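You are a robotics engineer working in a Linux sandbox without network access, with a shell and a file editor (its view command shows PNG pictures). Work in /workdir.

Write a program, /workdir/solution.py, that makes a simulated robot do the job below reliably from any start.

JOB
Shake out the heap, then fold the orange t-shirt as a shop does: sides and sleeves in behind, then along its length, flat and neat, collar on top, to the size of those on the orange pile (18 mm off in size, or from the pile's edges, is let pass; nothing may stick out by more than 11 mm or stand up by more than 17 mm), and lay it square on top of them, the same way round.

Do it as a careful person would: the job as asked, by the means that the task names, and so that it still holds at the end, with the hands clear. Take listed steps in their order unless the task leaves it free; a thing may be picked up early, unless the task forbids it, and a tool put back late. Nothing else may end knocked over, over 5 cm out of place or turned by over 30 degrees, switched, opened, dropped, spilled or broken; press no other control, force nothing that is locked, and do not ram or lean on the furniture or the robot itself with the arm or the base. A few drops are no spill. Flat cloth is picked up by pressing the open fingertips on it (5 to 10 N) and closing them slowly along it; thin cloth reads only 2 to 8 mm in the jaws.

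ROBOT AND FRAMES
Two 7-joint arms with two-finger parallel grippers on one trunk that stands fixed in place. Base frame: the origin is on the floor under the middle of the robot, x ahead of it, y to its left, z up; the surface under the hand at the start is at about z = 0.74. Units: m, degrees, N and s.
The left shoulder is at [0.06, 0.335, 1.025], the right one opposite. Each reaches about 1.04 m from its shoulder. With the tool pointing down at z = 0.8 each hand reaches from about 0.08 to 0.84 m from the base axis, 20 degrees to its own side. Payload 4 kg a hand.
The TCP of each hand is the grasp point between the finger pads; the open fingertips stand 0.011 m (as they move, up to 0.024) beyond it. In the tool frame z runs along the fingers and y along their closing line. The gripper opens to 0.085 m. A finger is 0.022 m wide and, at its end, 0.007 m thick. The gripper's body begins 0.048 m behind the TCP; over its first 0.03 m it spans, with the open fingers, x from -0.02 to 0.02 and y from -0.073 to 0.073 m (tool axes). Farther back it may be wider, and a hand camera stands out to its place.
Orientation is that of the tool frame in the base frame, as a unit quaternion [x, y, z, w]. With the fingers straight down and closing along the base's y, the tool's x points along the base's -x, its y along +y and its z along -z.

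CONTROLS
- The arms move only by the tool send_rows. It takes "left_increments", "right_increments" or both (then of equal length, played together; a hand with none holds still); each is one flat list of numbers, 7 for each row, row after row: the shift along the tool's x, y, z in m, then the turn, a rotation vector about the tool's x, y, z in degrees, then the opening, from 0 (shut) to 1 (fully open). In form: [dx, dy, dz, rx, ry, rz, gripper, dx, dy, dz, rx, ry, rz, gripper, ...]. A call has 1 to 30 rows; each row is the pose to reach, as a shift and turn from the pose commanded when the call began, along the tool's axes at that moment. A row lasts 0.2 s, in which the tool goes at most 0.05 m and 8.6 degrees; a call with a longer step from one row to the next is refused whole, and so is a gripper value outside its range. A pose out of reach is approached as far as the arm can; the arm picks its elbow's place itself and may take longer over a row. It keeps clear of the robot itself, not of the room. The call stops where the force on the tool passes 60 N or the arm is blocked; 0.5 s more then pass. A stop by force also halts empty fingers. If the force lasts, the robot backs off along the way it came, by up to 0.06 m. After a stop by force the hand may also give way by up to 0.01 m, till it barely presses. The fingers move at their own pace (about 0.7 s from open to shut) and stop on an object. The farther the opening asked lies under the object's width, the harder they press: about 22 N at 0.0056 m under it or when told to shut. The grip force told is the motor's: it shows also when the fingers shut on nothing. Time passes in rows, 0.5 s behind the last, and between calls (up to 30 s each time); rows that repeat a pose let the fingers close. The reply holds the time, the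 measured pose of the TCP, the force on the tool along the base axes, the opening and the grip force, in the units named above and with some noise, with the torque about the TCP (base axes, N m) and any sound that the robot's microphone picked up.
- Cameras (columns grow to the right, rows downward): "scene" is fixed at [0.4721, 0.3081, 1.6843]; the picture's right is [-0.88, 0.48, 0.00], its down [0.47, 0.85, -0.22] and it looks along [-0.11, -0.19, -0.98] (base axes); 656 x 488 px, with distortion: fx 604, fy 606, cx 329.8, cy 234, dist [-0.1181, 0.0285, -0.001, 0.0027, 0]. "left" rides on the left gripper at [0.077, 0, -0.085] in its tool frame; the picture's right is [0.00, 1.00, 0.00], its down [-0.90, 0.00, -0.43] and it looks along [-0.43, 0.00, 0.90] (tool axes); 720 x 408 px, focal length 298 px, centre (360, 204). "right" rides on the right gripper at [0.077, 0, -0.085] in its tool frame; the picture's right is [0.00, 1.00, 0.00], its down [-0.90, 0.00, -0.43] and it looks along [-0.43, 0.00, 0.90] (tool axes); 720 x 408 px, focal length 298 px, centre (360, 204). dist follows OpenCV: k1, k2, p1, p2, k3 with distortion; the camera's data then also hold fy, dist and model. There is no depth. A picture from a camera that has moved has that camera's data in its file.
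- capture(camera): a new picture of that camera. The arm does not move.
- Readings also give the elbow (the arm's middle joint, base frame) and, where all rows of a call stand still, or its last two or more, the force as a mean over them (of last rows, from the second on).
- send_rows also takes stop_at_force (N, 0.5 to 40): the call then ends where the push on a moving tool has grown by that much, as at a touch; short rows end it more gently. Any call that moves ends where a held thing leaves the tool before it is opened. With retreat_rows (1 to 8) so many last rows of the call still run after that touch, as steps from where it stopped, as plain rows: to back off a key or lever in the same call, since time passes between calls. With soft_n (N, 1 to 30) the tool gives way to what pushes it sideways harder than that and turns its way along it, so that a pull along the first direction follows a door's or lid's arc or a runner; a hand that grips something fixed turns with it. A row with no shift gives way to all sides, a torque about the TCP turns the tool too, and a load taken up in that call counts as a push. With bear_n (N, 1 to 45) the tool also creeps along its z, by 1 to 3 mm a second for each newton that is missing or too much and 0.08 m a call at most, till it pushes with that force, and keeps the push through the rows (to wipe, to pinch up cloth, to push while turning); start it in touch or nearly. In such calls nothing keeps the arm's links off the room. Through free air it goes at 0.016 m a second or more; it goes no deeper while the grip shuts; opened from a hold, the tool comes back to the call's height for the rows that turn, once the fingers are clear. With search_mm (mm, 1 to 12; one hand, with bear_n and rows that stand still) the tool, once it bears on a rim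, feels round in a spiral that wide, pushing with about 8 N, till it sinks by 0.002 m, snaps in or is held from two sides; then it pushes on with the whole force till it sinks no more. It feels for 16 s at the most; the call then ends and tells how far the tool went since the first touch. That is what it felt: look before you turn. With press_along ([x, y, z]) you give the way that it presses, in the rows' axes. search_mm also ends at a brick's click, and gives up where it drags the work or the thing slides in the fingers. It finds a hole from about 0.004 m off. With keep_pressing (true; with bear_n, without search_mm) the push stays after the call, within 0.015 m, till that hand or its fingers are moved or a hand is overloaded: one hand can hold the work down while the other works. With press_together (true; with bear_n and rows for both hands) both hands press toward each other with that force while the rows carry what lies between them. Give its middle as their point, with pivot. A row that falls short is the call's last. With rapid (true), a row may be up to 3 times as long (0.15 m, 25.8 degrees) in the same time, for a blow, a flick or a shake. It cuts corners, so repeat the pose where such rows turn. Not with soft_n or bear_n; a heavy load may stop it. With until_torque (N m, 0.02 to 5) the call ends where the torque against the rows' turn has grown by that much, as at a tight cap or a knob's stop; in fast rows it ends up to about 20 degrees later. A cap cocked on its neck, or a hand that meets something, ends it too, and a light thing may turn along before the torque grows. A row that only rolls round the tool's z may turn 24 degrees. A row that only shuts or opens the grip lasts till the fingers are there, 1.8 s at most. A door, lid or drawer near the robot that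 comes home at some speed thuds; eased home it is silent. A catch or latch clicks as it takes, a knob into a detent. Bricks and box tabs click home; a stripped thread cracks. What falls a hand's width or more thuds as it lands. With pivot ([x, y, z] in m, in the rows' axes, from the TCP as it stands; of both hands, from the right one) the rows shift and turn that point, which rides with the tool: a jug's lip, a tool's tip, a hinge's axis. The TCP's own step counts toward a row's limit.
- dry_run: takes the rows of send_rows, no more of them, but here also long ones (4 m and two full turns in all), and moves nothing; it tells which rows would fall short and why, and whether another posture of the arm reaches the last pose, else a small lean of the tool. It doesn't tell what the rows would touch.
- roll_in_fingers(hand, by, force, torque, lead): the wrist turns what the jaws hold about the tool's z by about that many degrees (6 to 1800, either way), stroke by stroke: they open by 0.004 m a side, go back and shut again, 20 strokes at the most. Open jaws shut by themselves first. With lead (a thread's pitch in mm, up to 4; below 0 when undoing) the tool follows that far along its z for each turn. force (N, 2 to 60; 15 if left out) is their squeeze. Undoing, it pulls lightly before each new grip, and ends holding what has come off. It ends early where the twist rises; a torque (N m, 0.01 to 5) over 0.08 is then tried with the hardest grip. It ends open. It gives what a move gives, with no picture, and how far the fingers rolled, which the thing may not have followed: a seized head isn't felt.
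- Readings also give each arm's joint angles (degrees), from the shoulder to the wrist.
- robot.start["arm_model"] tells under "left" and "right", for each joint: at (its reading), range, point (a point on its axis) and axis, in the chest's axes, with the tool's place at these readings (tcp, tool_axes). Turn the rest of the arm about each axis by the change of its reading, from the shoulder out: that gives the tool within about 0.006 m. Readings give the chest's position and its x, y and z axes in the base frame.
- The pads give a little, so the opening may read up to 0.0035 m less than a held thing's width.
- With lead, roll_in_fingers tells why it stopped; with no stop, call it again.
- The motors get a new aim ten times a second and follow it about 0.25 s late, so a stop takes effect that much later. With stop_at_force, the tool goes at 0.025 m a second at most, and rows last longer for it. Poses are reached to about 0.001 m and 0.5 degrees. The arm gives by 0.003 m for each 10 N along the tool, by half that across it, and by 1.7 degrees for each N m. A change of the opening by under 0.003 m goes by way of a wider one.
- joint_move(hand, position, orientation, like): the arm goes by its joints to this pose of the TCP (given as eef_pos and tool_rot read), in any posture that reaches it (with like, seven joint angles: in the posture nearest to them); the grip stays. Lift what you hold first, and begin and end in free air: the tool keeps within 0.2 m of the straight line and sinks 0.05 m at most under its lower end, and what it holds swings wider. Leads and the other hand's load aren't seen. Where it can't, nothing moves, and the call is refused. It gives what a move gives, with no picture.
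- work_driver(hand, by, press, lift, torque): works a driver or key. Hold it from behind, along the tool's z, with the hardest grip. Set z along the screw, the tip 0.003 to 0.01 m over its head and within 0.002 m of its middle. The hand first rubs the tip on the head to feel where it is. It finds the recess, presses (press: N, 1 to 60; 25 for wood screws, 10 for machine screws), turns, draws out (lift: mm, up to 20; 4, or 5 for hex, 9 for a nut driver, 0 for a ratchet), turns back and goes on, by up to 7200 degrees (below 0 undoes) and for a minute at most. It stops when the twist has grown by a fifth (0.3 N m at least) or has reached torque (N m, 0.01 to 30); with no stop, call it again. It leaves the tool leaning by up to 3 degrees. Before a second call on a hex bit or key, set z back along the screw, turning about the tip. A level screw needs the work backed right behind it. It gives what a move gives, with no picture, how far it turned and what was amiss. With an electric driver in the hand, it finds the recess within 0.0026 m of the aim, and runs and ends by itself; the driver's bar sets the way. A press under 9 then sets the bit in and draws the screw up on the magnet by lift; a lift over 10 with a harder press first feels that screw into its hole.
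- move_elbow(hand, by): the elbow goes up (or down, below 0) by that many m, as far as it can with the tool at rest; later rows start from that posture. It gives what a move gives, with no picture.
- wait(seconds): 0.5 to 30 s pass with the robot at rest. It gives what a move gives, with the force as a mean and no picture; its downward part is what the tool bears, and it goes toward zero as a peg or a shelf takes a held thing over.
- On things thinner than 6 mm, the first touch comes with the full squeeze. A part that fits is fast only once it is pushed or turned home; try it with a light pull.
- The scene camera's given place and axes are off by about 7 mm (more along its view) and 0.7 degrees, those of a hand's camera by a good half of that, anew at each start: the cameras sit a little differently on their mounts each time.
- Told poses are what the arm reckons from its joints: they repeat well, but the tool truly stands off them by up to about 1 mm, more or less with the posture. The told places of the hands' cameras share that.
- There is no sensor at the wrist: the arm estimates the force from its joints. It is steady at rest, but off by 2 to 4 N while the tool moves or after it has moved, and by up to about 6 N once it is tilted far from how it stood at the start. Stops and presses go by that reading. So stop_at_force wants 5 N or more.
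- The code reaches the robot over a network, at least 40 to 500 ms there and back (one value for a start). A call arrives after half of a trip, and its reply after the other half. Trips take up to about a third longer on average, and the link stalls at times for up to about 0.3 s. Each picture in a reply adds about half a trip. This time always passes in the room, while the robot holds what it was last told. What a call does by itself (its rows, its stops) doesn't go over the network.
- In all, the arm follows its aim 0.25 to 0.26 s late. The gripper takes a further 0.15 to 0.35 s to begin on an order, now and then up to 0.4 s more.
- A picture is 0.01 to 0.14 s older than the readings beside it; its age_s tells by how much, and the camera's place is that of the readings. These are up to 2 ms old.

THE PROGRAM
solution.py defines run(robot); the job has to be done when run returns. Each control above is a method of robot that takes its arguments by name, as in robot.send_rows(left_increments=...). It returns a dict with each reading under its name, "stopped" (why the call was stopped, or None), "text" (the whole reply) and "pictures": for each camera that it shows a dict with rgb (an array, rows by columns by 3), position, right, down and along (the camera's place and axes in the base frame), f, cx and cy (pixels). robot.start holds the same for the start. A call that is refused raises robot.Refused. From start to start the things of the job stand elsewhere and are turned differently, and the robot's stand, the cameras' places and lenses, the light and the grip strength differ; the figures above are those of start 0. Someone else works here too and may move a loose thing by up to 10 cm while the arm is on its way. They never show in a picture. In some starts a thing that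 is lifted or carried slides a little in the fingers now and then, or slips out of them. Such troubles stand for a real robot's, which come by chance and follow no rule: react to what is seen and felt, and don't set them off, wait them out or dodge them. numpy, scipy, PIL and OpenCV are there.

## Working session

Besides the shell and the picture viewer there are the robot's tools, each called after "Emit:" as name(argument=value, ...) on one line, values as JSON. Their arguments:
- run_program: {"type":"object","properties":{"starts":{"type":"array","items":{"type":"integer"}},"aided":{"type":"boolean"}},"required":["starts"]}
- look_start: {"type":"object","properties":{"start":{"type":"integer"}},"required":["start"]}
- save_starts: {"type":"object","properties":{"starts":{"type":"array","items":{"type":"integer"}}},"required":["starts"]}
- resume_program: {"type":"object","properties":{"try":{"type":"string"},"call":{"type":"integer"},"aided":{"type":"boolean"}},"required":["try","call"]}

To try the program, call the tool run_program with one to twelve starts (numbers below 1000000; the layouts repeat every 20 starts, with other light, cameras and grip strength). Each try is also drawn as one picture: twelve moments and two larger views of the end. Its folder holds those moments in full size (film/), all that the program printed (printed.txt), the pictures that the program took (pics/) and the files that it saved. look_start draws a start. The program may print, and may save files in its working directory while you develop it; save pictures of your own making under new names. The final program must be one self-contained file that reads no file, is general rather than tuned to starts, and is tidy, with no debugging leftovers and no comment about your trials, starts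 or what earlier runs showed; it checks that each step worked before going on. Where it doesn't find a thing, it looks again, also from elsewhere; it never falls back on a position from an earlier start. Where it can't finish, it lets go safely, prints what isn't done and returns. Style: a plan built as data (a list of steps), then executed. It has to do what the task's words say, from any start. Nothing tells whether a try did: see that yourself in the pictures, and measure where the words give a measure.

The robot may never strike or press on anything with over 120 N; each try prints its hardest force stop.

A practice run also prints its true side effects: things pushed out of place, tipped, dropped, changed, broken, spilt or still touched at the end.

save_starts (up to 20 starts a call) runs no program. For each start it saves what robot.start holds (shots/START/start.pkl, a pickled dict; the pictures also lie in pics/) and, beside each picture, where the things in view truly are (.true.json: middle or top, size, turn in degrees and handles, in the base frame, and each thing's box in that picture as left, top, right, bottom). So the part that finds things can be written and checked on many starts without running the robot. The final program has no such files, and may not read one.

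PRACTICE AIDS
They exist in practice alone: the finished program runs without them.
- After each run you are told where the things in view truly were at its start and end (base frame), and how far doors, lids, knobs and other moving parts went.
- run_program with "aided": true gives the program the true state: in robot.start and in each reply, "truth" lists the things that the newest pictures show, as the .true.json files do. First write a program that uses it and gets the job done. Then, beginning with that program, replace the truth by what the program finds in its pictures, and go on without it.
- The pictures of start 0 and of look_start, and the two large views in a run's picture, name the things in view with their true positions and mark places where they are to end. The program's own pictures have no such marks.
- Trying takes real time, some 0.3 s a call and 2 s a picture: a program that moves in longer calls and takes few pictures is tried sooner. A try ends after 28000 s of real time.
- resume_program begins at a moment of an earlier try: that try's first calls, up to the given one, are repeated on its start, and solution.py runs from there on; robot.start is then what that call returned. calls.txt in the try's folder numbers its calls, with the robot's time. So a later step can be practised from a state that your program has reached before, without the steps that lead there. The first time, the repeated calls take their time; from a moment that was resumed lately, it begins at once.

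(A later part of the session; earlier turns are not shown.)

```bash
mkdir -p /workdir/dev && cd /workdir/dev && cat > lib0.py <<'EOF'
import time, pickle, os
import numpy as np, cv2
from scipy.spatial.transform import Rotation as Rot, Slerp

HANDS = ("left", "right")
def A(*v): return np.array(v, float)
def unit(v):
    v = np.asarray(v, float); return v / (np.linalg.norm(v) + 1e-12)
def down(yaw=0.0, pitch=0.0, roll=0.0):
    """fingers down; pitch leans the fingers toward +x (before yaw), roll toward +y"""
    return Rot.from_euler("z", yaw, degrees=True) * Rot.from_euler("x", roll, degrees=True) * Rot.from_euler("y", -pitch, degrees=True) * Rot.from_quat([0, 1, 0, 0])
def frame(z, x):
    z = unit(z); x = unit(np.asarray(x, float) - np.dot(x, z) * z)
    return Rot.from_matrix(np.c_[x, np.cross(z, x), z])

class Bot:
    def __init__(s, robot):
        s.r = robot; s.last = robot.start; s.n = 0; s.t0 = time.time()
        s.p = {}; s.R = {}; s.g = {}
        for h in HANDS:
            s.sync(h); w = s.last[h + "_gripper_width"]
            s.g[h] = 0.0 if w < 0.02 else min(1.0, w / 0.085)
    def sync(s, h):
        s.p[h] = A(*s.last[h + "_eef_pos"]); s.R[h] = Rot.from_quat(s.last[h + "_tool_rot"])
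    def log(s, tag=""):
        l = s.last
        print(f"[{tag}] real {time.time()-s.t0:.0f} t {l['t']:.1f} " + " ".join(f"{h[0].upper()} {np.round(l[h+'_eef_pos'],3).tolist()} F{l[h+'_force']} w{l[h+'_gripper_width']}" for h in HANDS), l["stopped"] or "", flush=True)
    def rows(s, h, poses):
        out = []
        Ri = s.R[h].inv()
        for p, R, g in poses:
            out += [*Ri.apply(p - s.p[h]), *(Ri * R).as_rotvec(degrees=True), g]
        return [float(v) for v in out]
    def play(s, tracks, **kw):
        n = max(len(t) for t in tracks.values())
        tracks = {h: t + [t[-1]] * (n - len(t)) for h, t in tracks.items()}
        for i in range(0, n, 30):
            part = {h: t[i:i + 30] for h, t in tracks.items()}
            s.last = s.r.send_rows(**{h + "_increments": s.rows(h, t) for h, t in part.items()}, **kw)
            for h, t in part.items():
                s.p[h], s.R[h], s.g[h] = t[-1]
                off = np.linalg.norm(A(*s.last[h + "_eef_pos"]) - s.p[h])
                if s.last["stopped"] or "bear_n" in kw or off > 0.01:
                    if off > 0.01 and not kw: print("   off", h, round(off, 3), s.last["text"][-300:])
                    s.sync(h)
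            if s.last["stopped"]: break
        return s.last
    def track(s, legs, step=0.045, turn=8.0):
        """legs: list of dict hand -> (p,R,g) (None keeps); optional 'n' rows or 'step'"""
        hands = [h for h in HANDS if any(h in l for l in legs)]
        cur = {h: (s.p[h], s.R[h], s.g[h]) for h in hands}; tr = {h: [] for h in hands}
        for l in legs:
            goal = {h: tuple(c if v is None else v for c, v in zip(cur[h], (tuple(l.get(h, ())) + (None,) * 3)[:3])) for h in hands}
            n = l.get("n", 1)
            for h in hands:
                n = max(n, int(np.ceil(np.linalg.norm(goal[h][0] - cur[h][0]) / l.get("step", step) - 1e-9)),
                        int(np.ceil(np.degrees((cur[h][1].inv() * goal[h][1]).magnitude()) / l.get("turn", turn) - 1e-9)))
            for h in hands:
                rv = (cur[h][1].inv() * goal[h][1]).as_rotvec()
                for k in range(1, n + 1):
                    u = k / n
                    tr[h].append((cur[h][0] + u * (goal[h][0] - cur[h][0]), cur[h][1] * Rot.from_rotvec(u * rv), cur[h][2] + u * (goal[h][2] - cur[h][2])))
            cur = goal
        return tr
    def go(s, *legs, step=0.045, turn=8.0, **kw):
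        return s.play(s.track(legs, step, turn), **kw)
    def snap(s, cam, tag=""):
        rep = s.r.capture(camera=cam); s.last = rep
        pic = rep["pictures"][cam]; s.n += 1
        with open(f"cap_{s.n:03d}_{cam}_{tag}.pkl", "wb") as f:
            pickle.dump({"pic": pic, "truth": rep.get("truth"), "state": {k: v for k, v in rep.items() if k not in ("pictures", "truth")}}, f)
        return pic
    def shirt(s):
        tr = s.last.get("truth")
        if isinstance(tr, dict): tr = tr.get("things")
        for t in tr or []:
            if t["name"] == "orange t-shirt": return t
EOF
cat > e1.py <<'EOF'
def run(robot):
    b = Bot(robot)
    print(os.getcwd(), robot.start.keys()); print(robot.start.get("truth"))
    print([m for m in dir(robot) if not m.startswith('_')])
    t = b.shirt(); c = A(*t["centre"])
    b.log("start")
    b.go({"right": (A(0.47, -0.05, 0.92), down(0, -20)), "left": (A(c[0], c[1], 0.95), down())}); b.log("moved")
    print(b.last["text"]); print(b.last.get("pictures", {}).keys())
    b.snap("right"); b.log("snap"); b.snap("left"); b.log("snap")
    b.go({"left": (A(c[0], c[1], 0.81),)}); b.log("down")
    b.go({"left": (None, None, 0.0), "n": 4}, {"n": 2}); b.log("shut")
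    b.go({"left": (A(0.45, 0.3, 1.1),)}, {"left": (A(0.55, 0.3, 1.45), down(0, 70))}); b.log("up")
    b.go({"right": (A(0.50, -0.15, 1.05), down(90, 100))}); b.log("look")
    b.snap("right"); b.snap("scene"); b.log("snap"); print(b.shirt())
EOF
cat > mk.sh <<'EOF'
#!/bin/bash
cd /workdir/dev; cat "$@" > /workdir/solution.py; python3 -m py_compile /workdir/solution.py && echo ok; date
EOF
chmod +x mk.sh; ./mk.sh lib0.py e1.py
```

```text
ok
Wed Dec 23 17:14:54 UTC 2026
```

Emit:
run_program(starts=[0], aided=true)

```text
start 0: the program crashed; ended at 3 s after 2 calls; force stops 0; side effects: none; picture: runs/002_start0/film.png
truly, at the start (base frame, m): orange t-shirt middle [0.486, 0.308, 0.776], its own corners (two of the hem, then the upper outer ends) [[0.559, 0.304, 0.743], [0.474, 0.287, 0.76], [0.47, 0.409, 0.741], [0.54, 0.231, 0.741]], the middle of its top edge [0.393, 0.356, 0.742], 17% lying open; folded orange t-shirt middle [0.448, -0.059, 0.771], turned -80.0 degrees; folded orange t-shirt middle [0.459, -0.047, 0.75], turned -82.0 degrees
truly, at the end (base frame, m): orange t-shirt middle [0.486, 0.308, 0.776], its own corners (two of the hem, then the upper outer ends) [[0.559, 0.304, 0.743], [0.474, 0.287, 0.76], [0.47, 0.409, 0.741], [0.54, 0.231, 0.741]], the middle of its top edge [0.393, 0.356, 0.742], 17% lying open; folded orange t-shirt middle [0.448, -0.059, 0.771], turned -80.0 degrees; folded orange t-shirt middle [0.459, -0.047, 0.75], turned -82.0 degrees; shirt tub middle [0.689, -0.362, 0.775], turned -1.0 degrees
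res', 'arm_model'])
[{'name': 'orange t-shirt', 'centre': [0.486, 0.308, 0.776], 'corners': [[0.388, 0.338, 0.742], [0.549, 0.208, 0.75], [0.592, 0.283, 0.752], [0.476, 0.422, 0.745]], 'top_z': 0.872, 'own_corners': [[0.559, 0.304, 0.743], [0.474, 0.287, 0.76], [0.47, 0.409, 0.741], [0.54, 0.231, 0.741]], 'lies_open': 0.17, 'neck': [0.393, 0.356, 0.742]}, {'name': 'folded orange t-shirt', 'centre': [0.448, -0.059, 0.771], 'size': [0.215, 0.244, 0.021], 'yaw': -80.0, 'tilt': 0, 'foot_top_z': [0.761, 0.781]}, {'name': 'folded orange t-shirt', 'centre': [0.459, -0.047, 0.75], 'size': [0.215, 0.244, 0.021], 'yaw': -82.0, 'tilt': 0, 'foot_top_z': [0.738, 0.762]}]
['Refused', 'start']
[start] real 0 t 0.0 L [0.431, 0.505, 1.11] F[0.0, 0.0, 0.0] w0.0851 R [0.377, 0.01, 1.092] F[0.0, 0.0, 0.0] w0.0851 
[moved] real 2 t 2.6 L [0.485, 0.309, 0.95] F[0.2, -1.3, -0.7] w0.0851 R [0.47, -0.05, 0.92] F[0.7, 0.0, -0.8] w0.0851 
t: 2.6
left_eef_pos: [0.4854, 0.3093, 0.9501]
left_tool_rot: [-0.001, 1.0, 0.0, 0.001]
left_force: [0.2, -1.3, -0.7]
left_wrist_torque: [0.44, 0.26, 0.06]
left_gripper_width: 0.0851
left_grip_force: 0.0
left_joint angles: [22.5, 22.4, 27.6, 99.4, -11.6, 61.0, -171.2]
left_elbow: [0.2129, 0.2731, 1.413]
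right_eef_pos: [0.47, -0.0497, 0.92]
right_tool_rot: [0.0, 0.985, 0.0, -0.172]
right_force: [0.7, 0.0, -0.8]
right_wrist_torque: [0.09, 0.21, -0.12]
right_gripper_width: 0.0851
right_grip_force: 0.0
right_joint angles: [29.7, 44.2, 2.5, 67.3, -10.8, 86.3, 154.8]
right_elbow: [0.3179, -0.1891, 1.3259]
left joints allow a turn about the tool's z of: [360.0, -60.0]
right joints allow a turn about the tool's z of: [360.0, -70.0]
chest position: [0.0, -0.0001, 1.025]
chest axes: [[1.0, 0.0, 0.0], [0.0, 1.0, 0.0], [0.0, 0.0, 1.0]]
dict_keys([])
Traceback (most recent call last):
  File "solution.py", line 86, in run
    b.snap("right"); b.log("snap"); b.snap("left"); b.log("snap")
                     ~~~~~^^^^^^^^
  File "solution.py", line 27, in log
    print(f"[{tag}] real {time.time()-s.t0:.0f} t {l['t']:.1f} " + " ".join(f"{h[0].upper()} {np.round(l[h+'_eef_pos'],3).tolist()} F{l[h+'_force']} w{l[h+'_gripper_width']}" for h in HANDS), l["stopped"] or "", flush=True)
                                                   ~^^^^^
KeyError: 't'
```

```bash
cd /workdir/dev && python3 - <<'EOF'
s=open('lib0.py').read()
s=s.replace('rep = s.r.capture(camera=cam); s.last = rep','rep = s.r.capture(camera=cam); s.truth = rep.get("truth")')
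s=s.replace('{k: v for k, v in rep.items() if k not in ("pictures", "truth")}','{k: v for k, v in s.last.items() if k not in ("pictures", "truth")}')
s=s.replace('tr = s.last.get("truth")','tr = s.truth')
s=s.replace('s.r = robot; s.last = robot.start;','s.r = robot; s.last = robot.start; s.truth = robot.start.get("truth");')
open('lib0.py','w').write(s)
EOF
./mk.sh lib0.py e1.py; ls -R /workdir/runs | head -40
```

```text
ok
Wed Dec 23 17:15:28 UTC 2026
/workdir/runs:
002_start0

/workdir/runs/002_start0:
calls.txt
cap_001_right_.pkl
film
film.png
pics
printed.txt
solution.py

/workdir/runs/002_start0/film:
00_0s.png
01_0s.png
02_0s.png
03_0s.png
04_0s.png
05_0s.png
06_3s.png
07_3s.png
08_3s.png
09_3s.png
10_3s.png
11_3s.png

/workdir/runs/002_start0/pics:
000_left.json
000_left.png
000_right.json
000_right.png
000_scene.json
000_scene.png
002_right.json
002_right.png
```

Emit:
run_program(starts=[0], aided=true)

```text
start 0: the program ran to its end; ended at 19 s after 9 calls; force stops 0; side effects: club tee is still touched; picture: runs/003_start0/film.png
truly, at the start (base frame, m): orange t-shirt middle [0.486, 0.308, 0.776], its own corners (two of the hem, then the upper outer ends) [[0.559, 0.304, 0.743], [0.474, 0.287, 0.76], [0.47, 0.409, 0.741], [0.54, 0.231, 0.741]], the middle of its top edge [0.393, 0.356, 0.742], 17% lying open; folded orange t-shirt middle [0.448, -0.059, 0.771], turned -80.0 degrees; folded orange t-shirt middle [0.459, -0.047, 0.75], turned -82.0 degrees
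truly, at the end (base frame, m): orange t-shirt middle [0.604, 0.3, 1.368], its own corners (two of the hem, then the upper outer ends) [[0.647, 0.363, 1.315], [0.627, 0.286, 1.377], [0.55, 0.291, 1.251], [0.678, 0.343, 1.221]], the middle of its top edge [0.596, 0.277, 1.254], 11% lying open; folded orange t-shirt middle [0.448, -0.059, 0.771], turned -80.0 degrees; folded orange t-shirt middle [0.459, -0.047, 0.75], turned -82.0 degrees; shirt tub middle [0.689, -0.362, 0.775], turned -1.0 degrees
 -0.8, -0.4]
left_wrist_torque: [0.33, 0.2, 0.08]
left_gripper_width: 0.0851
left_grip_force: 0.0
left_joint angles: [22.6, 22.4, 27.6, 99.3, -11.7, 61.0, -171.3]
left_elbow: [0.2129, 0.2731, 1.413]
right_eef_pos: [0.4698, -0.0496, 0.9198]
right_tool_rot: [0.0, 0.985, -0.001, -0.175]
right_force: [0.9, 0.0, -0.6]
right_wrist_torque: [0.06, 0.23, -0.08]
right_gripper_width: 0.0851
right_grip_force: 0.0
right_joint angles: [29.8, 44.4, 2.8, 67.0, -11.0, 86.8, 154.9]
right_elbow: [0.3179, -0.1881, 1.3249]
left joints allow a turn about the tool's z of: [360.0, -60.0]
right joints allow a turn about the tool's z of: [360.0, -70.0]
chest position: [0.0, -0.0001, 1.025]
chest axes: [[1.0, 0.0, 0.0], [0.0, 1.0, 0.0], [0.0, 0.0, 1.0]]
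dict_keys([])
[snap] real 2 t 2.6 L [0.486, 0.309, 0.95] F[-0.5, -0.8, -0.4] w0.0851 R [0.47, -0.05, 0.92] F[0.9, 0.0, -0.6] w0.0851 
[snap] real 3 t 2.6 L [0.486, 0.309, 0.95] F[-0.5, -0.8, -0.4] w0.0851 R [0.47, -0.05, 0.92] F[0.9, 0.0, -0.6] w0.0851 
[down] real 10 t 5.6 L [0.486, 0.308, 0.81] F[-0.7, -0.5, 0.8] w0.0851 R [0.47, -0.05, 0.92] F[0.7, 0.1, -1.0] w0.0851 
[shut] real 45 t 10.0 L [0.485, 0.308, 0.81] F[0.3, -0.1, 1.0] w0.0112 R [0.47, -0.05, 0.92] F[0.6, 0.1, -0.8] w0.0851 
[up] real 84 t 15.0 L [0.551, 0.3, 1.45] F[-1.0, 2.3, -2.3] w0.0112 R [0.47, -0.05, 0.92] F[0.9, 1.1, -1.1] w0.0851 
   off right 0.119  64 N
chest position: [0.0, -0.0001, 1.025]
chest axes: [[1.0, 0.0, 0.0], [0.0, 1.0, 0.0], [0.0, 0.0, 1.0]]
hardest press of base, trunk or arm so far: 31 N
stops so far: 1
stopped in row 8 (right hand): the arm was blocked (upper arm on something outside); the commanded pose is now the measured one
[look] real 108 t 18.4 L [0.55, 0.298, 1.45] F[-1.1, 2.8, -2.2] w0.0112 R [0.478, -0.07, 0.964] F[0.8, 0.2, 0.1] w0.0851 stopped in row 8 (right hand): the arm was blocked (upper arm on something outside); the commanded pose is now the measured one
[snap] real 114 t 18.4 L [0.55, 0.298, 1.45] F[-1.1, 2.8, -2.2] w0.0112 R [0.478, -0.07, 0.964] F[0.8, 0.2, 0.1] w0.0851 stopped in row 8 (right hand): the arm was blocked (upper arm on something outside); the commanded pose is now the measured one
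{'name': 'orange t-shirt', 'centre': [0.605, 0.3, 1.369], 'corners': [[0.509, 0.297, 1.436], [0.646, 0.215, 1.243], [0.68, 0.296, 1.255], [0.663, 0.381, 1.314]], 'top_z': 1.483, 'own_corners': [[0.647, 0.364, 1.315], [0.628, 0.287, 1.378], [0.554, 0.289, 1.25], [0.679, 0.345, 1.222]], 'lies_open': 0.11, 'neck': [0.6, 0.276, 1.254]}
```

View /workdir/runs/003_start0/film.png

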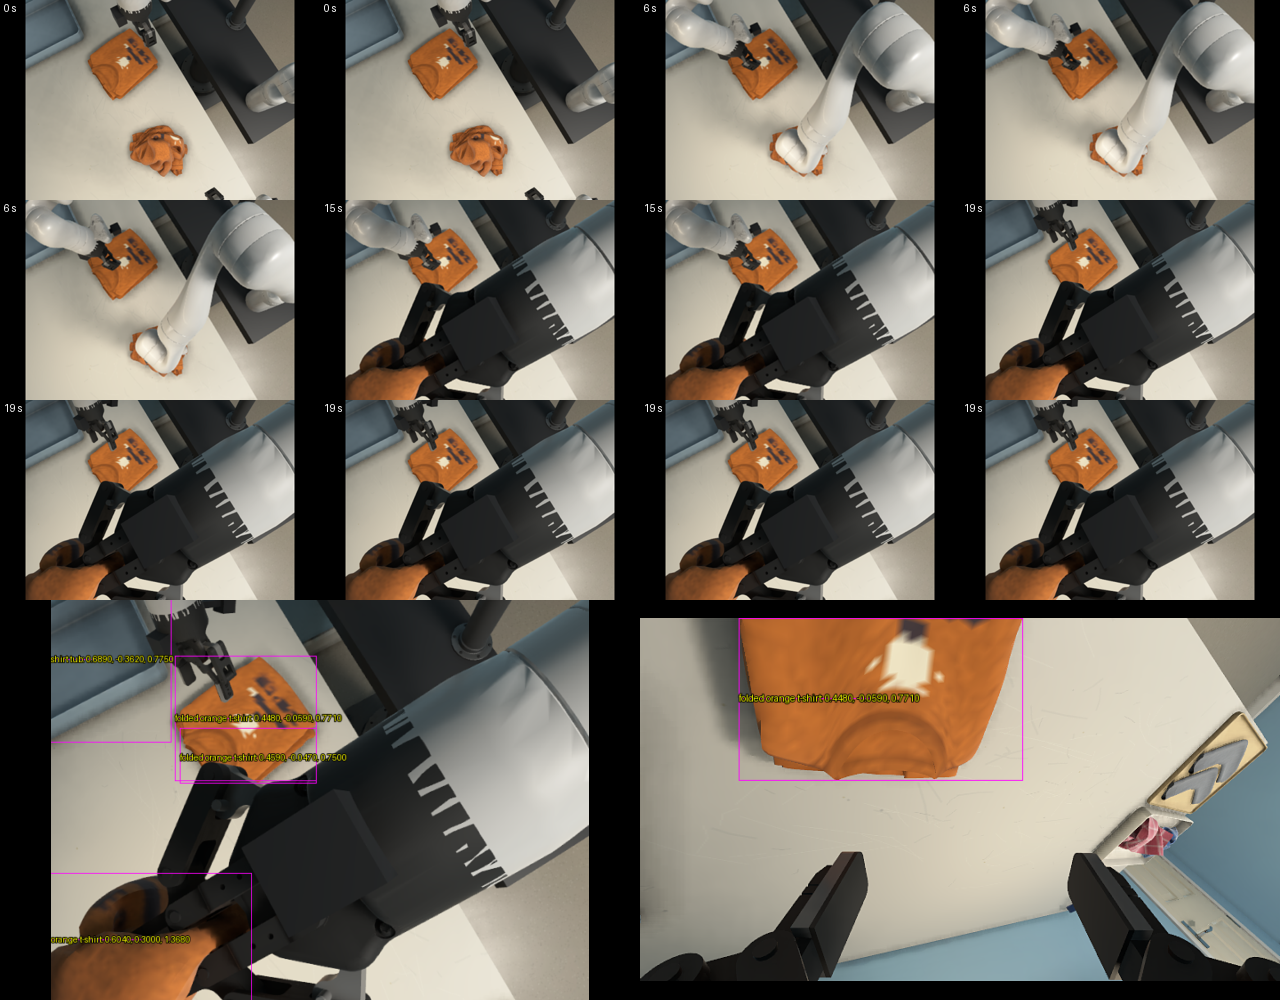

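```bash
cd /workdir/runs/003_start0; cat calls.txt | cut -c1-200; ls pics film; python3 -c "
import cv2,numpy as np
a=[cv2.imread('pics/'+f) for f in ['002_right.png','003_left.png']]
cv2.imwrite('/workdir/tmp/a.png',np.hstack(a))
print(cv2.imread('film/'+sorted(__import__('os').listdir('film'))[0]).shape)"
```

```text
1 2.6 s send_rows
2 2.8 s capture
3 3.2 s capture
4 5.6 s send_rows
5 10.0 s send_rows
6 15.0 s send_rows
7 18.4 s send_rows
8 18.6 s capture
9 19.0 s capture
film:
00_0s.png
01_0s.png
02_6s.png
03_6s.png
04_6s.png
05_15s.png
06_15s.png
07_19s.png
08_19s.png
09_19s.png
10_19s.png
11_19s.png

pics:
000_left.json
000_left.png
000_right.json
000_right.png
000_scene.json
000_scene.png
002_right.json
002_right.png
003_left.json
003_left.png
010_right.json
010_right.png
011_scene.json
011_scene.png
(400, 640, 3)
```

View /workdir/tmp/a.png

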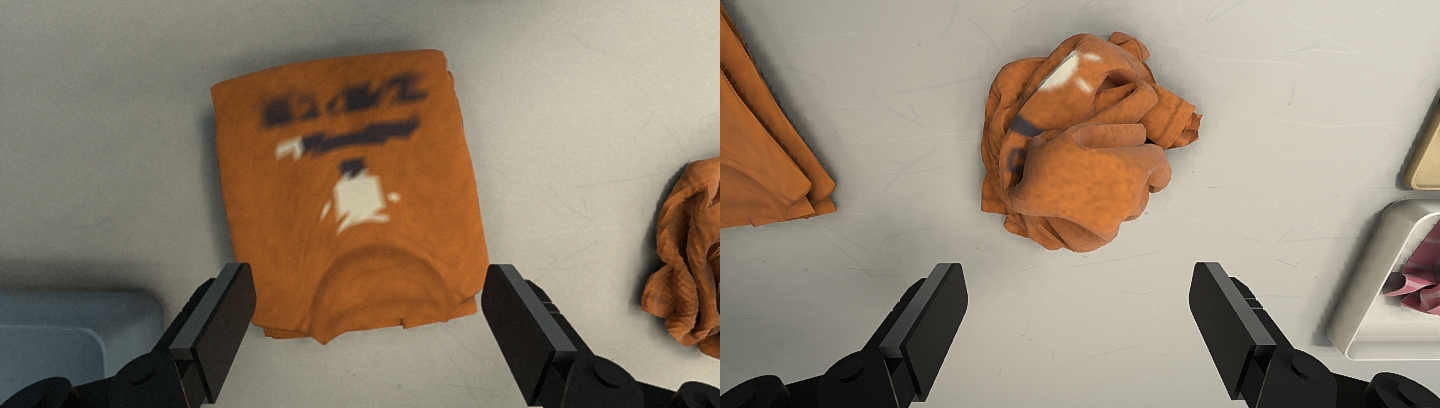

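```bash
cd /workdir/runs/003_start0; python3 -c "
import pickle,glob
for f in sorted(glob.glob('cap*'))[2:3]:
    d=pickle.load(open(f,'rb')); print(d['state']['text'])
"; cp /workdir/shots/14/pics/000_scene.png /workdir/tmp/a1.png;  python3 -c "
import cv2,numpy as np
a=[cv2.imread(f'/workdir/shots/{i}/pics/000_scene.png') for i in (14,6)]
cv2.imwrite('/workdir/tmp/a.png',np.hstack(a))"
```

```text
t: 18.4
left_eef_pos: [0.5502, 0.2984, 1.4503]
left_tool_rot: [0.0, 0.821, 0.0, 0.571]
left_force: [-1.1, 2.8, -2.2]
left_wrist_torque: [-0.41, 0.09, -0.3]
left_gripper_width: 0.0112
left_grip_force: 22.0
left_joint angles: [114.9, 21.9, 146.2, 80.4, -45.0, 54.3, -150.3]
left_elbow: [0.0079, 0.1771, 1.4139]
right_eef_pos: [0.4783, -0.0702, 0.9641]
right_tool_rot: [-0.206, 0.946, 0.229, 0.103]
right_force: [0.8, 0.2, 0.1]
right_wrist_torque: [0.07, 0.09, 0.06]
right_gripper_width: 0.0851
right_grip_force: 0.1
right_joint angles: [-22.9, 32.6, -58.1, 103.9, 7.7, 38.3, 173.2]
right_elbow: [0.262, -0.4239, 1.3822]
right joints allow a turn about the tool's z of: [360.0, -50.0]
the right upper arm leant on something, up to 64 N
chest position: [0.0, -0.0001, 1.025]
chest axes: [[1.0, 0.0, 0.0], [0.0, 1.0, 0.0], [0.0, 0.0, 1.0]]
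hardest press of base, trunk or arm so far: 31 N
stops so far: 1
stopped in row 8 (right hand): the arm was blocked (upper arm on something outside); the commanded pose is now the measured one
```

View /workdir/tmp/a.png

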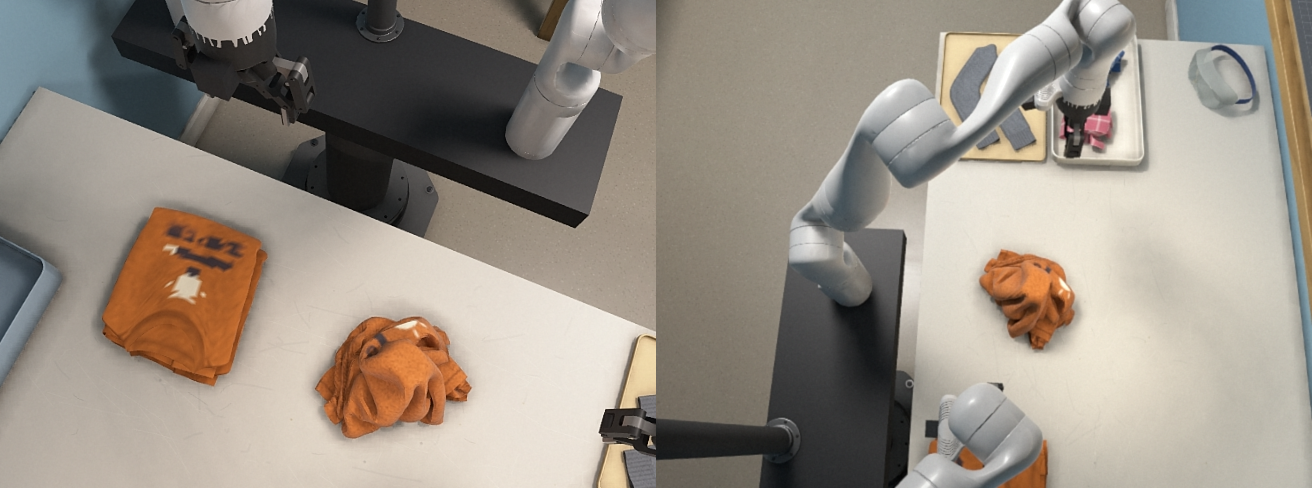

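```bash
cd /workdir/dev && cat >> lib0.py <<'EOF'
    def pinch(s, spots, opening=0.45, z=0.74, force=7.0):
        """spots: hand -> (xy, R)"""
        def tcp(xy, R, h): return A(xy[0], xy[1], z + h) - 0.02 * R.apply([0, 0, 1])
        s.go({h: (tcp(xy, R, 0.08), R, opening) for h, (xy, R) in spots.items()}, {h: (tcp(xy, R, 0.012),) for h, (xy, R) in spots.items()})
        s.log("over")
        s.go({**{h: () for h in spots}, "n": 5}, {**{h: (None, None, 0.0) for h in spots}, "n": 6}, {"n": 1}, bear_n=force)
        s.log("pinched"); print("   ", s.last["text"].split("chest axes")[1][60:])
    def shake(s, h, d, times=3):
        p = s.p[h].copy(); legs = []
        for i in range(times):
            legs += [{h: (p + d,), "step": 0.149}, {h: (p,), "step": 0.149}]
        s.go(*legs, rapid=True)
    def tell(s):
        t = s.shirt()
        if t: print("   truth", {k: t[k] for k in ("centre", "own_corners", "neck", "lies_open", "top_z")})
EOF
cat > e2.py <<'EOF'
def run(robot):
    b = Bot(robot)
    var = {0.4308: 0, 0.4054: 1, 0.3374: 2, 0.4809: 3}[robot.start["left_eef_pos"][0]]
    t = b.shirt(); c = A(*t["centre"]); b.tell()
    b.go({"right": (A(0.33, -0.05, 1.15), down(0, 0, 65))}); b.log("view"); print(b.last["right_joint angles"], b.last["right_elbow"])
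    if var == 0:
        b.pinch({"left": (t["own_corners"][2][:2], down(-90))})
    elif var == 1:
        b.go({"left": (A(c[0], c[1], 0.95), down(-90), 0.5)}, {"left": (A(c[0], c[1], 0.85),)}, {"left": (None, None, 0.0), "n": 3}, {"n": 1})
    elif var == 2:
        b.pinch({"left": (t["own_corners"][3][:2], down(-90))})
    else:
        b.go({"left": (A(c[0], c[1], 0.95), down(-90), 1.0)}, {"left": (A(c[0], c[1], 0.80),)}, {"left": (None, None, 0.0), "n": 3}, {"n": 1})
    b.log("shut")
    b.go({"left": (b.p["left"] + A(0, 0, 0.2),)}, {"left": (A(0.55, 0.4, 1.5), Rot.from_euler("y", -70, degrees=True) * down(-90))}); b.log("up"); print(b.last["left_joint angles"], b.last["left_elbow"])
    b.snap("right"); b.tell()
    b.shake("left", A(0, 0, -0.145), 4); b.log("shaken")
    b.snap("right"); b.tell()
    b.shake("left", A(0, -0.145, 0), 4); b.log("shaken")
    b.snap("right"); b.tell()
EOF
./mk.sh lib0.py e2.py
```

```text
ok
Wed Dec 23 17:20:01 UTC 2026
```

Emit:
run_program(starts=[0,1,2,3], aided=true)

```text
start 0: the program ran to its end; ended at 34 s after 9 calls; force stops 0; side effects: club tee is still touched; picture: runs/004_start0/film.png
truly, at the start (base frame, m): orange t-shirt middle [0.486, 0.308, 0.776], its own corners (two of the hem, then the upper outer ends) [[0.559, 0.304, 0.743], [0.474, 0.287, 0.76], [0.47, 0.409, 0.741], [0.54, 0.231, 0.741]], the middle of its top edge [0.393, 0.356, 0.742], 17% lying open; folded orange t-shirt middle [0.448, -0.059, 0.771], turned -80.0 degrees; folded orange t-shirt middle [0.459, -0.047, 0.75], turned -82.0 degrees
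truly, at the end (base frame, m): orange t-shirt middle [0.56, 0.365, 1.229], its own corners (two of the hem, then the upper outer ends) [[0.523, 0.408, 0.99], [0.591, 0.394, 1.162], [0.573, 0.395, 1.489], [0.56, 0.34, 0.999]], the middle of its top edge [0.597, 0.262, 1.263], 10% lying open; folded orange t-shirt middle [0.448, -0.059, 0.771], turned -80.0 degrees; folded orange t-shirt middle [0.459, -0.047, 0.75], turned -82.0 degrees
   truth {'centre': [0.486, 0.308, 0.776], 'own_corners': [[0.559, 0.304, 0.743], [0.474, 0.287, 0.76], [0.47, 0.409, 0.741], [0.54, 0.231, 0.741]], 'neck': [0.393, 0.356, 0.742], 'lies_open': 0.17, 'top_z': 0.872}
   off right 0.067  67 N
chest position: [0.0, -0.0001, 1.025]
chest axes: [[1.0, 0.0, 0.0], [0.0, 1.0, 0.0], [0.0, 0.0, 1.0]]
hardest press of base, trunk or arm so far: 32 N
stops so far: 1
stopped in row 5 (right hand): the arm was blocked (upper arm on something outside); the commanded pose is now the measured one
[view] real 3 t 5.2 L [0.431, 0.504, 1.11] F[0.9, -0.8, 0.2] w0.0851 R [0.354, 0.001, 1.115] F[0.6, -0.3, -0.7] w0.0851 stopped in row 5 (right hand): the arm was blocked (upper arm on something outside); the commanded pose is now the measured one
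[-23.5, 32.7, -95.1, 91.3, 24.5, 67.9, 110.8] [0.2591, -0.43, 1.382]
[over] real 7 t 8.7 L [0.469, 0.407, 0.772] F[0.4, -0.1, 1.5] w0.0389 R [0.354, 0.001, 1.115] F[1.0, 0.0, -0.2] w0.0851 
[pinched] real 58 t 17.4 L [0.469, 0.407, 0.766] F[-1.7, -1.0, 6.7] w0.0068 R [0.354, 0.001, 1.115] F[0.9, 0.0, -0.8] w0.0851 
    , 1.0]]
hardest press of base, trunk or arm so far: 32 N
stops so far: 1
[shut] real 58 t 17.4 L [0.469, 0.407, 0.766] F[-1.7, -1.0, 6.7] w0.0068 R [0.354, 0.001, 1.115] F[0.9, 0.0, -0.8] w0.0851 
[up] real 88 t 21.5 L [0.552, 0.396, 1.497] F[0.2, 2.7, -2.5] w0.0065 R [0.354, 0.001, 1.115] F[1.8, 0.8, -0.8] w0.0851 
[0.7, -8.5, 13.6, 67.1, -13.8, 53.2, -74.8] [-0.0011, 0.3359, 1.4411]
   truth {'centre': [0.582, 0.383, 1.231], 'own_corners': [[0.617, 0.434, 1.004], [0.623, 0.387, 1.168], [0.572, 0.395, 1.49], [0.593, 0.366, 1.007]], 'neck': [0.573, 0.291, 1.251], 'lies_open': 0.1, 'top_z': 1.499}
[shaken] real 128 t 27.4 L [0.552, 0.396, 1.496] F[0.3, 2.0, -1.9] w0.0065 R [0.354, 0.001, 1.115] F[0.3, -0.2, -1.1] w0.0851 
   truth {'centre': [0.575, 0.379, 1.229], 'own_corners': [[0.566, 0.43, 0.992], [0.611, 0.407, 1.167], [0.573, 0.395, 1.489], [0.596, 0.368, 1.002]], 'neck': [0.582, 0.283, 1.252], 'lies_open': 0.09, 'top_z': 1.498}
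[shaken] real 168 t 33.5 L [0.552, 0.397, 1.496] F[0.0, 3.1, -2.6] w0.0065 R [0.354, 0.001, 1.115] F[0.9, 0.8, 0.0] w0.0851 
   truth {'centre': [0.559, 0.482, 1.251], 'own_corners': [[0.52, 0.629, 1.059], [0.573, 0.551, 1.213], [0.573, 0.395, 1.49], [0.562, 0.573, 1.041]], 'neck': [0.599, 0.372, 1.237], 'lies_open': 0.13, 'top_z': 1.498}

start 1: the program ran to its end; ended at 40 s after 8 calls; force stops 0; side effects: club tee is still touched; picture: runs/004_start1/film.png
truly, at the start (base frame, m): orange t-shirt middle [0.444, 0.322, 0.776], its own corners (two of the hem, then the upper outer ends) [[0.371, 0.326, 0.743], [0.456, 0.343, 0.76], [0.46, 0.221, 0.741], [0.39, 0.399, 0.741]], the middle of its top edge [0.537, 0.274, 0.742], 17% lying open; folded orange t-shirt middle [0.396, -0.075, 0.771], turned -79.0 degrees; folded orange t-shirt middle [0.407, -0.063, 0.75], turned -81.0 degrees
truly, at the end (base frame, m): orange t-shirt middle [0.576, 0.379, 1.337], its own corners (two of the hem, then the upper outer ends) [[0.563, 0.322, 1.256], [0.646, 0.363, 1.292], [0.596, 0.428, 1.212], [0.624, 0.35, 1.173]], the middle of its top edge [0.527, 0.427, 1.224], 11% lying open; folded orange t-shirt middle [0.396, -0.075, 0.771], turned -79.0 degrees; folded orange t-shirt middle [0.407, -0.063, 0.75], turned -81.0 degrees
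   truth {'centre': [0.444, 0.322, 0.776], 'own_corners': [[0.371, 0.326, 0.743], [0.456, 0.343, 0.76], [0.46, 0.221, 0.741], [0.39, 0.399, 0.741]], 'neck': [0.537, 0.274, 0.742], 'lies_open': 0.17, 'top_z': 0.872}
   off right 0.101 the right upper arm leant on something, up to 71 N
chest position: [0.0001, -0.0001, 1.0246]
chest axes: [[1.0, 0.0, 0.0], [0.0, 1.0, 0.0], [0.0, 0.0, 1.0]]
stops so far: 1
stopped in row 7 (right hand): the arm was blocked (upper arm on something outside); the commanded pose is now the measured one
[view] real 2 t 4.8 L [0.406, 0.509, 1.117] F[1.3, 0.9, 0.2] w0.0852 R [0.345, 0.011, 1.072] F[-1.3, 0.4, -1.5] w0.0852 stopped in row 7 (right hand): the arm was blocked (upper arm on something outside); the commanded pose is now the measured one
[-30.8, 24.5, -84.7, 104.3, 4.1, 47.1, 130.6] [0.2001, -0.426, 1.4099]
[shut] real 86 t 24.1 L [0.444, 0.32, 0.851] F[0.4, 2.1, -0.6] w0.0048 R [0.345, 0.011, 1.072] F[-1.1, -0.3, -0.7] w0.0852 
[up] real 112 t 28.1 L [0.55, 0.4, 1.501] F[1.9, 1.7, -4.0] w0.0048 R [0.345, 0.011, 1.072] F[-1.8, 0.0, -0.5] w0.0852 
[6.8, -8.8, 19.4, 66.4, -13.4, 53.7, -75.1] [-0.0011, 0.343, 1.4409]
   truth {'centre': [0.577, 0.403, 1.338], 'own_corners': [[0.562, 0.344, 1.261], [0.64, 0.378, 1.291], [0.624, 0.477, 1.223], [0.605, 0.364, 1.181]], 'neck': [0.571, 0.495, 1.233], 'lies_open': 0.12, 'top_z': 1.499}
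[shaken] real 144 t 34.0 L [0.55, 0.4, 1.5] F[2.3, 0.6, -1.9] w0.0048 R [0.346, 0.011, 1.072] F[-2.7, 1.9, -1.2] w0.0852 
   truth {'centre': [0.578, 0.403, 1.337], 'own_corners': [[0.554, 0.353, 1.256], [0.641, 0.38, 1.29], [0.619, 0.479, 1.221], [0.622, 0.381, 1.177]], 'neck': [0.562, 0.491, 1.231], 'lies_open': 0.12, 'top_z': 1.498}
[shaken] real 176 t 39.7 L [0.55, 0.4, 1.501] F[2.1, -1.3, -1.3] w0.0048 R [0.345, 0.011, 1.072] F[-1.9, -0.5, -0.4] w0.0852 
   truth {'centre': [0.576, 0.395, 1.335], 'own_corners': [[0.535, 0.35, 1.255], [0.632, 0.352, 1.289], [0.622, 0.462, 1.217], [0.613, 0.378, 1.166]], 'neck': [0.554, 0.473, 1.227], 'lies_open': 0.11, 'top_z': 1.498}

start 2: the program ran to its end; ended at 36 s after 9 calls; force stops 0; side effects: club tee is still touched; picture: runs/004_start2/film.png
truly, at the start (base frame, m): orange t-shirt middle [0.444, 0.322, 0.776], its own corners (two of the hem, then the upper outer ends) [[0.371, 0.326, 0.743], [0.456, 0.344, 0.76], [0.459, 0.221, 0.741], [0.39, 0.399, 0.741]], the middle of its top edge [0.537, 0.274, 0.742], 17% lying open; folded orange t-shirt middle [0.383, -0.07, 0.771], turned -80.0 degrees; folded orange t-shirt middle [0.395, -0.058, 0.75], turned -83.0 degrees; grey school sock middle [0.312, 0.814, 0.748], its own corners (two of the hem, then the upper outer ends) [[0.347, 0.956, 0.749], [0.246, 0.82, 0.749], [0.322, 0.662, 0.75], [0.371, 0.69, 0.751]], the middle of its top edge [0.316, 0.842, 0.745], 100% lying open; grey school sock middle [0.396, 0.814, 0.748], its own corners (two of the hem, then the upper outer ends) [[0.43, 0.956, 0.749], [0.33, 0.82, 0.749], [0.406, 0.662, 0.75], [0.455, 0.69, 0.751]], the middle of its top edge [0.4, 0.842, 0.745], 100% lying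 open; sock tray middle [0.35, 0.813, 0.746], turned -90.0 degrees; pink wiping cloth middle [0.575, 0.759, 0.766], its own corners [[0.61, 0.67, 0.754], [0.599, 0.741, 0.745], [0.541, 0.881, 0.786], [0.613, 0.7, 0.777]], 24% lying open
truly, at the end (base frame, m): orange t-shirt middle [0.592, 0.354, 1.276], its own corners (two of the hem, then the upper outer ends) [[0.557, 0.441, 1.208], [0.592, 0.212, 1.069], [0.637, 0.297, 1.071], [0.587, 0.402, 1.484]], the middle of its top edge [0.579, 0.414, 1.26], 12% lying open; folded orange t-shirt middle [0.383, -0.07, 0.771], turned -80.0 degrees; folded orange t-shirt middle [0.395, -0.058, 0.75], turned -83.0 degrees
   truth {'centre': [0.444, 0.322, 0.776], 'own_corners': [[0.371, 0.326, 0.743], [0.456, 0.344, 0.76], [0.459, 0.221, 0.741], [0.39, 0.399, 0.741]], 'neck': [0.537, 0.274, 0.742], 'lies_open': 0.17, 'top_z': 0.872}
   off right 0.073 o 55 N
chest position: [-0.0, -0.0, 1.0249]
chest axes: [[1.0, 0.0, 0.0], [0.0, 1.0, 0.0], [0.0, 0.0, 1.0]]
hardest press of base, trunk or arm so far: 39 N
stops so far: 1
stopped in row 6 (right hand): the arm was blocked (upper arm on something outside); the commanded pose is now the measured one
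[view] real 2 t 4.9 L [0.338, 0.506, 1.027] F[0.7, 0.9, 0.1] w0.0851 R [0.347, -0.001, 1.099] F[0.1, 0.8, 1.7] w0.0851 stopped in row 6 (right hand): the arm was blocked (upper arm on something outside); the commanded pose is now the measured one
[-32.7, 23.7, -87.7, 99.1, 5.5, 55.2, 129.3] [0.1912, -0.4279, 1.413]
[over] real 6 t 8.6 L [0.39, 0.397, 0.772] F[0.6, -0.2, 1.7] w0.038 R [0.347, -0.001, 1.099] F[-0.5, -0.8, 0.5] w0.0851 
[pinched] real 64 t 17.2 L [0.391, 0.397, 0.769] F[0.7, 0.0, 6.7] w0.0072 R [0.347, -0.001, 1.099] F[1.1, 0.4, 0.9] w0.0851 
    , 1.0]]
hardest press of base, trunk or arm so far: 39 N
stops so far: 1
[shut] real 64 t 17.2 L [0.391, 0.397, 0.769] F[0.7, 0.0, 6.7] w0.0072 R [0.347, -0.001, 1.099] F[1.1, 0.4, 0.9] w0.0851 
[up] real 100 t 21.9 L [0.555, 0.398, 1.496] F[-1.2, -0.7, -0.6] w0.0068 R [0.347, -0.001, 1.099] F[1.1, 0.8, 1.5] w0.0851 
[-8.8, -7.4, 7.3, 66.1, -18.0, 54.4, -72.6] [0.006, 0.3271, 1.4421]
   truth {'centre': [0.587, 0.38, 1.28], 'own_corners': [[0.527, 0.455, 1.219], [0.577, 0.291, 1.054], [0.64, 0.391, 1.068], [0.586, 0.401, 1.484]], 'neck': [0.561, 0.4, 1.263], 'lies_open': 0.11, 'top_z': 1.495}
[shaken] real 144 t 28.3 L [0.554, 0.398, 1.495] F[-0.5, -0.3, -0.5] w0.0068 R [0.347, -0.0, 1.099] F[0.5, 0.6, 1.1] w0.0851 
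   truth {'centre': [0.591, 0.378, 1.277], 'own_corners': [[0.55, 0.453, 1.214], [0.59, 0.289, 1.048], [0.649, 0.381, 1.065], [0.586, 0.402, 1.484]], 'neck': [0.565, 0.404, 1.26], 'lies_open': 0.12, 'top_z': 1.494}
[shaken] real 187 t 35.0 L [0.555, 0.398, 1.496] F[-0.5, -1.2, 0.6] w0.0065 R [0.347, -0.001, 1.099] F[0.9, 0.8, 0.8] w0.0851 
   truth {'centre': [0.592, 0.349, 1.277], 'own_corners': [[0.553, 0.405, 1.202], [0.575, 0.263, 1.051], [0.672, 0.296, 1.075], [0.587, 0.402, 1.484]], 'neck': [0.567, 0.386, 1.258], 'lies_open': 0.14, 'top_z': 1.493}

start 3: the program ran to its end; ended at 29 s after 8 calls; force stops 0; side effects: club tee is still touched; picture: runs/004_start3/film.png
truly, at the start (base frame, m): orange t-shirt middle [0.444, 0.322, 0.776], its own corners (two of the hem, then the upper outer ends) [[0.371, 0.326, 0.743], [0.456, 0.343, 0.76], [0.46, 0.221, 0.741], [0.39, 0.399, 0.741]], the middle of its top edge [0.537, 0.274, 0.742], 17% lying open; folded orange t-shirt middle [0.393, -0.039, 0.771], turned -99.0 degrees; folded orange t-shirt middle [0.402, -0.044, 0.75], turned -102.0 degrees; pink wiping cloth middle [0.576, 0.758, 0.766], its own corners [[0.61, 0.67, 0.754], [0.599, 0.741, 0.745], [0.541, 0.881, 0.786], [0.614, 0.699, 0.777]], 24% lying open; grey school sock middle [0.396, 0.814, 0.748], its own corners (two of the hem, then the upper outer ends) [[0.431, 0.955, 0.749], [0.33, 0.82, 0.749], [0.406, 0.662, 0.75], [0.455, 0.69, 0.751]], the middle of its top edge [0.401, 0.842, 0.745], 100% lying open; washing tray middle [0.595, 0.813, 0.757], turned -90.0 degrees; sock tray middle [0.35, 0.813, 0.746], turned -90.0 degrees; grey school sock middle [0.312, 0.814, 0.748], its own corners (two of the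 hem, then the upper outer ends) [[0.347, 0.955, 0.749], [0.246, 0.82, 0.749], [0.322, 0.662, 0.75], [0.371, 0.69, 0.751]], the middle of its top edge [0.317, 0.842, 0.745], 100% lying open; blue wiping cloth middle [0.595, 0.9, 0.762], its own corners [[0.639, 0.883, 0.745], [0.583, 0.809, 0.746], [0.58, 0.938, 0.775], [0.653, 0.986, 0.757]], 24% lying open
truly, at the end (base frame, m): orange t-shirt middle [0.585, 0.387, 1.423], its own corners (two of the hem, then the upper outer ends) [[0.592, 0.353, 1.317], [0.609, 0.407, 1.419], [0.58, 0.296, 1.382], [0.584, 0.44, 1.216]], the middle of its top edge [0.661, 0.321, 1.428], 12% lying open; folded orange t-shirt middle [0.393, -0.039, 0.771], turned -99.0 degrees; folded orange t-shirt middle [0.402, -0.044, 0.75], turned -102.0 degrees
   truth {'centre': [0.444, 0.322, 0.776], 'own_corners': [[0.371, 0.326, 0.743], [0.456, 0.343, 0.76], [0.46, 0.221, 0.741], [0.39, 0.399, 0.741]], 'neck': [0.537, 0.274, 0.742], 'lies_open': 0.17, 'top_z': 0.872}
   off right 0.08 0]
the right upper arm leant on something, up to 61 N
chest position: [-0.0001, 0.0, 1.0248]
chest axes: [[1.0, 0.0, 0.0], [0.0, 1.0, 0.0], [0.0, 0.0, 1.0]]
stops so far: 1
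stopped in row 5 (right hand): the arm was blocked (upper arm on something outside); the commanded pose is now the measured one
[view] real 3 t 5.1 L [0.482, 0.578, 1.034] F[1.1, 2.1, 0.6] w0.0851 R [0.355, 0.0, 1.094] F[-0.1, -0.4, -0.3] w0.0851 stopped in row 5 (right hand): the arm was blocked (upper arm on something outside); the commanded pose is now the measured one
[-22.9, 33.6, -93.8, 94.0, 25.9, 65.4, 109.9] [0.265, -0.4291, 1.3791]
[shut] real 39 t 12.4 L [0.444, 0.321, 0.801] F[1.7, 1.8, 1.6] w0.0112 R [0.355, 0.0, 1.094] F[1.2, 0.0, 0.0] w0.0851 
[up] real 92 t 16.4 L [0.551, 0.399, 1.5] F[2.7, 2.1, -3.0] w0.0101 R [0.355, 0.0, 1.094] F[0.7, 0.4, 0.1] w0.0851 
[12.3, -9.1, 22.7, 66.3, -10.5, 53.7, -76.6] [-0.0011, 0.3488, 1.4409]
   truth {'centre': [0.588, 0.39, 1.427], 'own_corners': [[0.593, 0.368, 1.323], [0.61, 0.411, 1.425], [0.602, 0.292, 1.392], [0.601, 0.443, 1.225]], 'neck': [0.662, 0.323, 1.432], 'lies_open': 0.13, 'top_z': 1.523}
[shaken] real 156 t 22.7 L [0.551, 0.399, 1.499] F[1.6, -0.4, -0.2] w0.0101 R [0.355, 0.0, 1.094] F[0.0, -0.7, 0.7] w0.0851 
   truth {'centre': [0.586, 0.389, 1.424], 'own_corners': [[0.589, 0.363, 1.318], [0.61, 0.409, 1.421], [0.586, 0.295, 1.383], [0.592, 0.441, 1.219]], 'neck': [0.656, 0.319, 1.43], 'lies_open': 0.12, 'top_z': 1.522}
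[shaken] real 211 t 28.9 L [0.551, 0.398, 1.5] F[2.9, 1.4, -3.0] w0.0101 R [0.355, 0.0, 1.094] F[0.1, -0.6, 0.1] w0.0851 
   truth {'centre': [0.585, 0.387, 1.423], 'own_corners': [[0.592, 0.353, 1.317], [0.609, 0.407, 1.419], [0.58, 0.297, 1.381], [0.584, 0.436, 1.215]], 'neck': [0.661, 0.321, 1.428], 'lies_open': 0.12, 'top_z': 1.521}
```

```bash
cd /workdir/runs; ls; ls -la --time-style=full-iso */printed.txt
```

```text
002_start0
003_start0
004_start0
004_start1
004_start2
004_start3
-rw-r--r-- 1 agent agent 2903 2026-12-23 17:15:13.265675555 +0000 002_start0/printed.txt
-rw-r--r-- 1 agent agent 3933 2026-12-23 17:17:39.535872415 +0000 003_start0/printed.txt
-rw-r--r-- 1 agent agent 2393 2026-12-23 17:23:11.516504616 +0000 004_start0/printed.txt
-rw-r--r-- 1 agent agent 2065 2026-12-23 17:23:17.699230652 +0000 004_start1/printed.txt
-rw-r--r-- 1 agent agent 2389 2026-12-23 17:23:30.620919671 +0000 004_start2/printed.txt
-rw-r--r-- 1 agent agent 2054 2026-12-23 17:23:53.163232148 +0000 004_start3/printed.txt
```

```bash
cd /workdir/dev; cat > mont.py <<'EOF'
import sys,glob,pickle,cv2,numpy as np
def mont(ims,cols,h=None,out='/workdir/tmp/a.jpg',labels=None):
    h=h or ims[0].shape[0]
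    ims=[cv2.resize(m,(int(m.shape[1]*h/m.shape[0]),h),interpolation=cv2.INTER_AREA) for m in ims]
    w=max(m.shape[1] for m in ims)
    ims=[np.pad(m,((0,2),(0,w-m.shape[1]+2),(0,0))) for m in ims]
    for i,m in enumerate(ims):
        if labels: cv2.putText(m,str(labels[i]),(3,14),0,0.45,(255,0,0),1,cv2.LINE_AA)
    while len(ims)%cols: ims.append(np.zeros_like(ims[0]))
    cv2.imwrite(out,np.vstack([np.hstack(ims[i:i+cols]) for i in range(0,len(ims),cols)]),[cv2.IMWRITE_JPEG_QUALITY,92])
def cap(f): return pickle.load(open(f,'rb'))
def bgr(f): return np.ascontiguousarray(cap(f)['pic']['rgb'][:,:,::-1])
EOF
python3 -c "
from mont import *
fs=[f for i in range(4) for f in sorted(glob.glob(f'/workdir/runs/004_start{i}/cap*'))[1:2]]
mont([cv2.rotate(bgr(f),cv2.ROTATE_90_COUNTERCLOCKWISE) for f in fs],4,600)"
```

```text
(no output)
```

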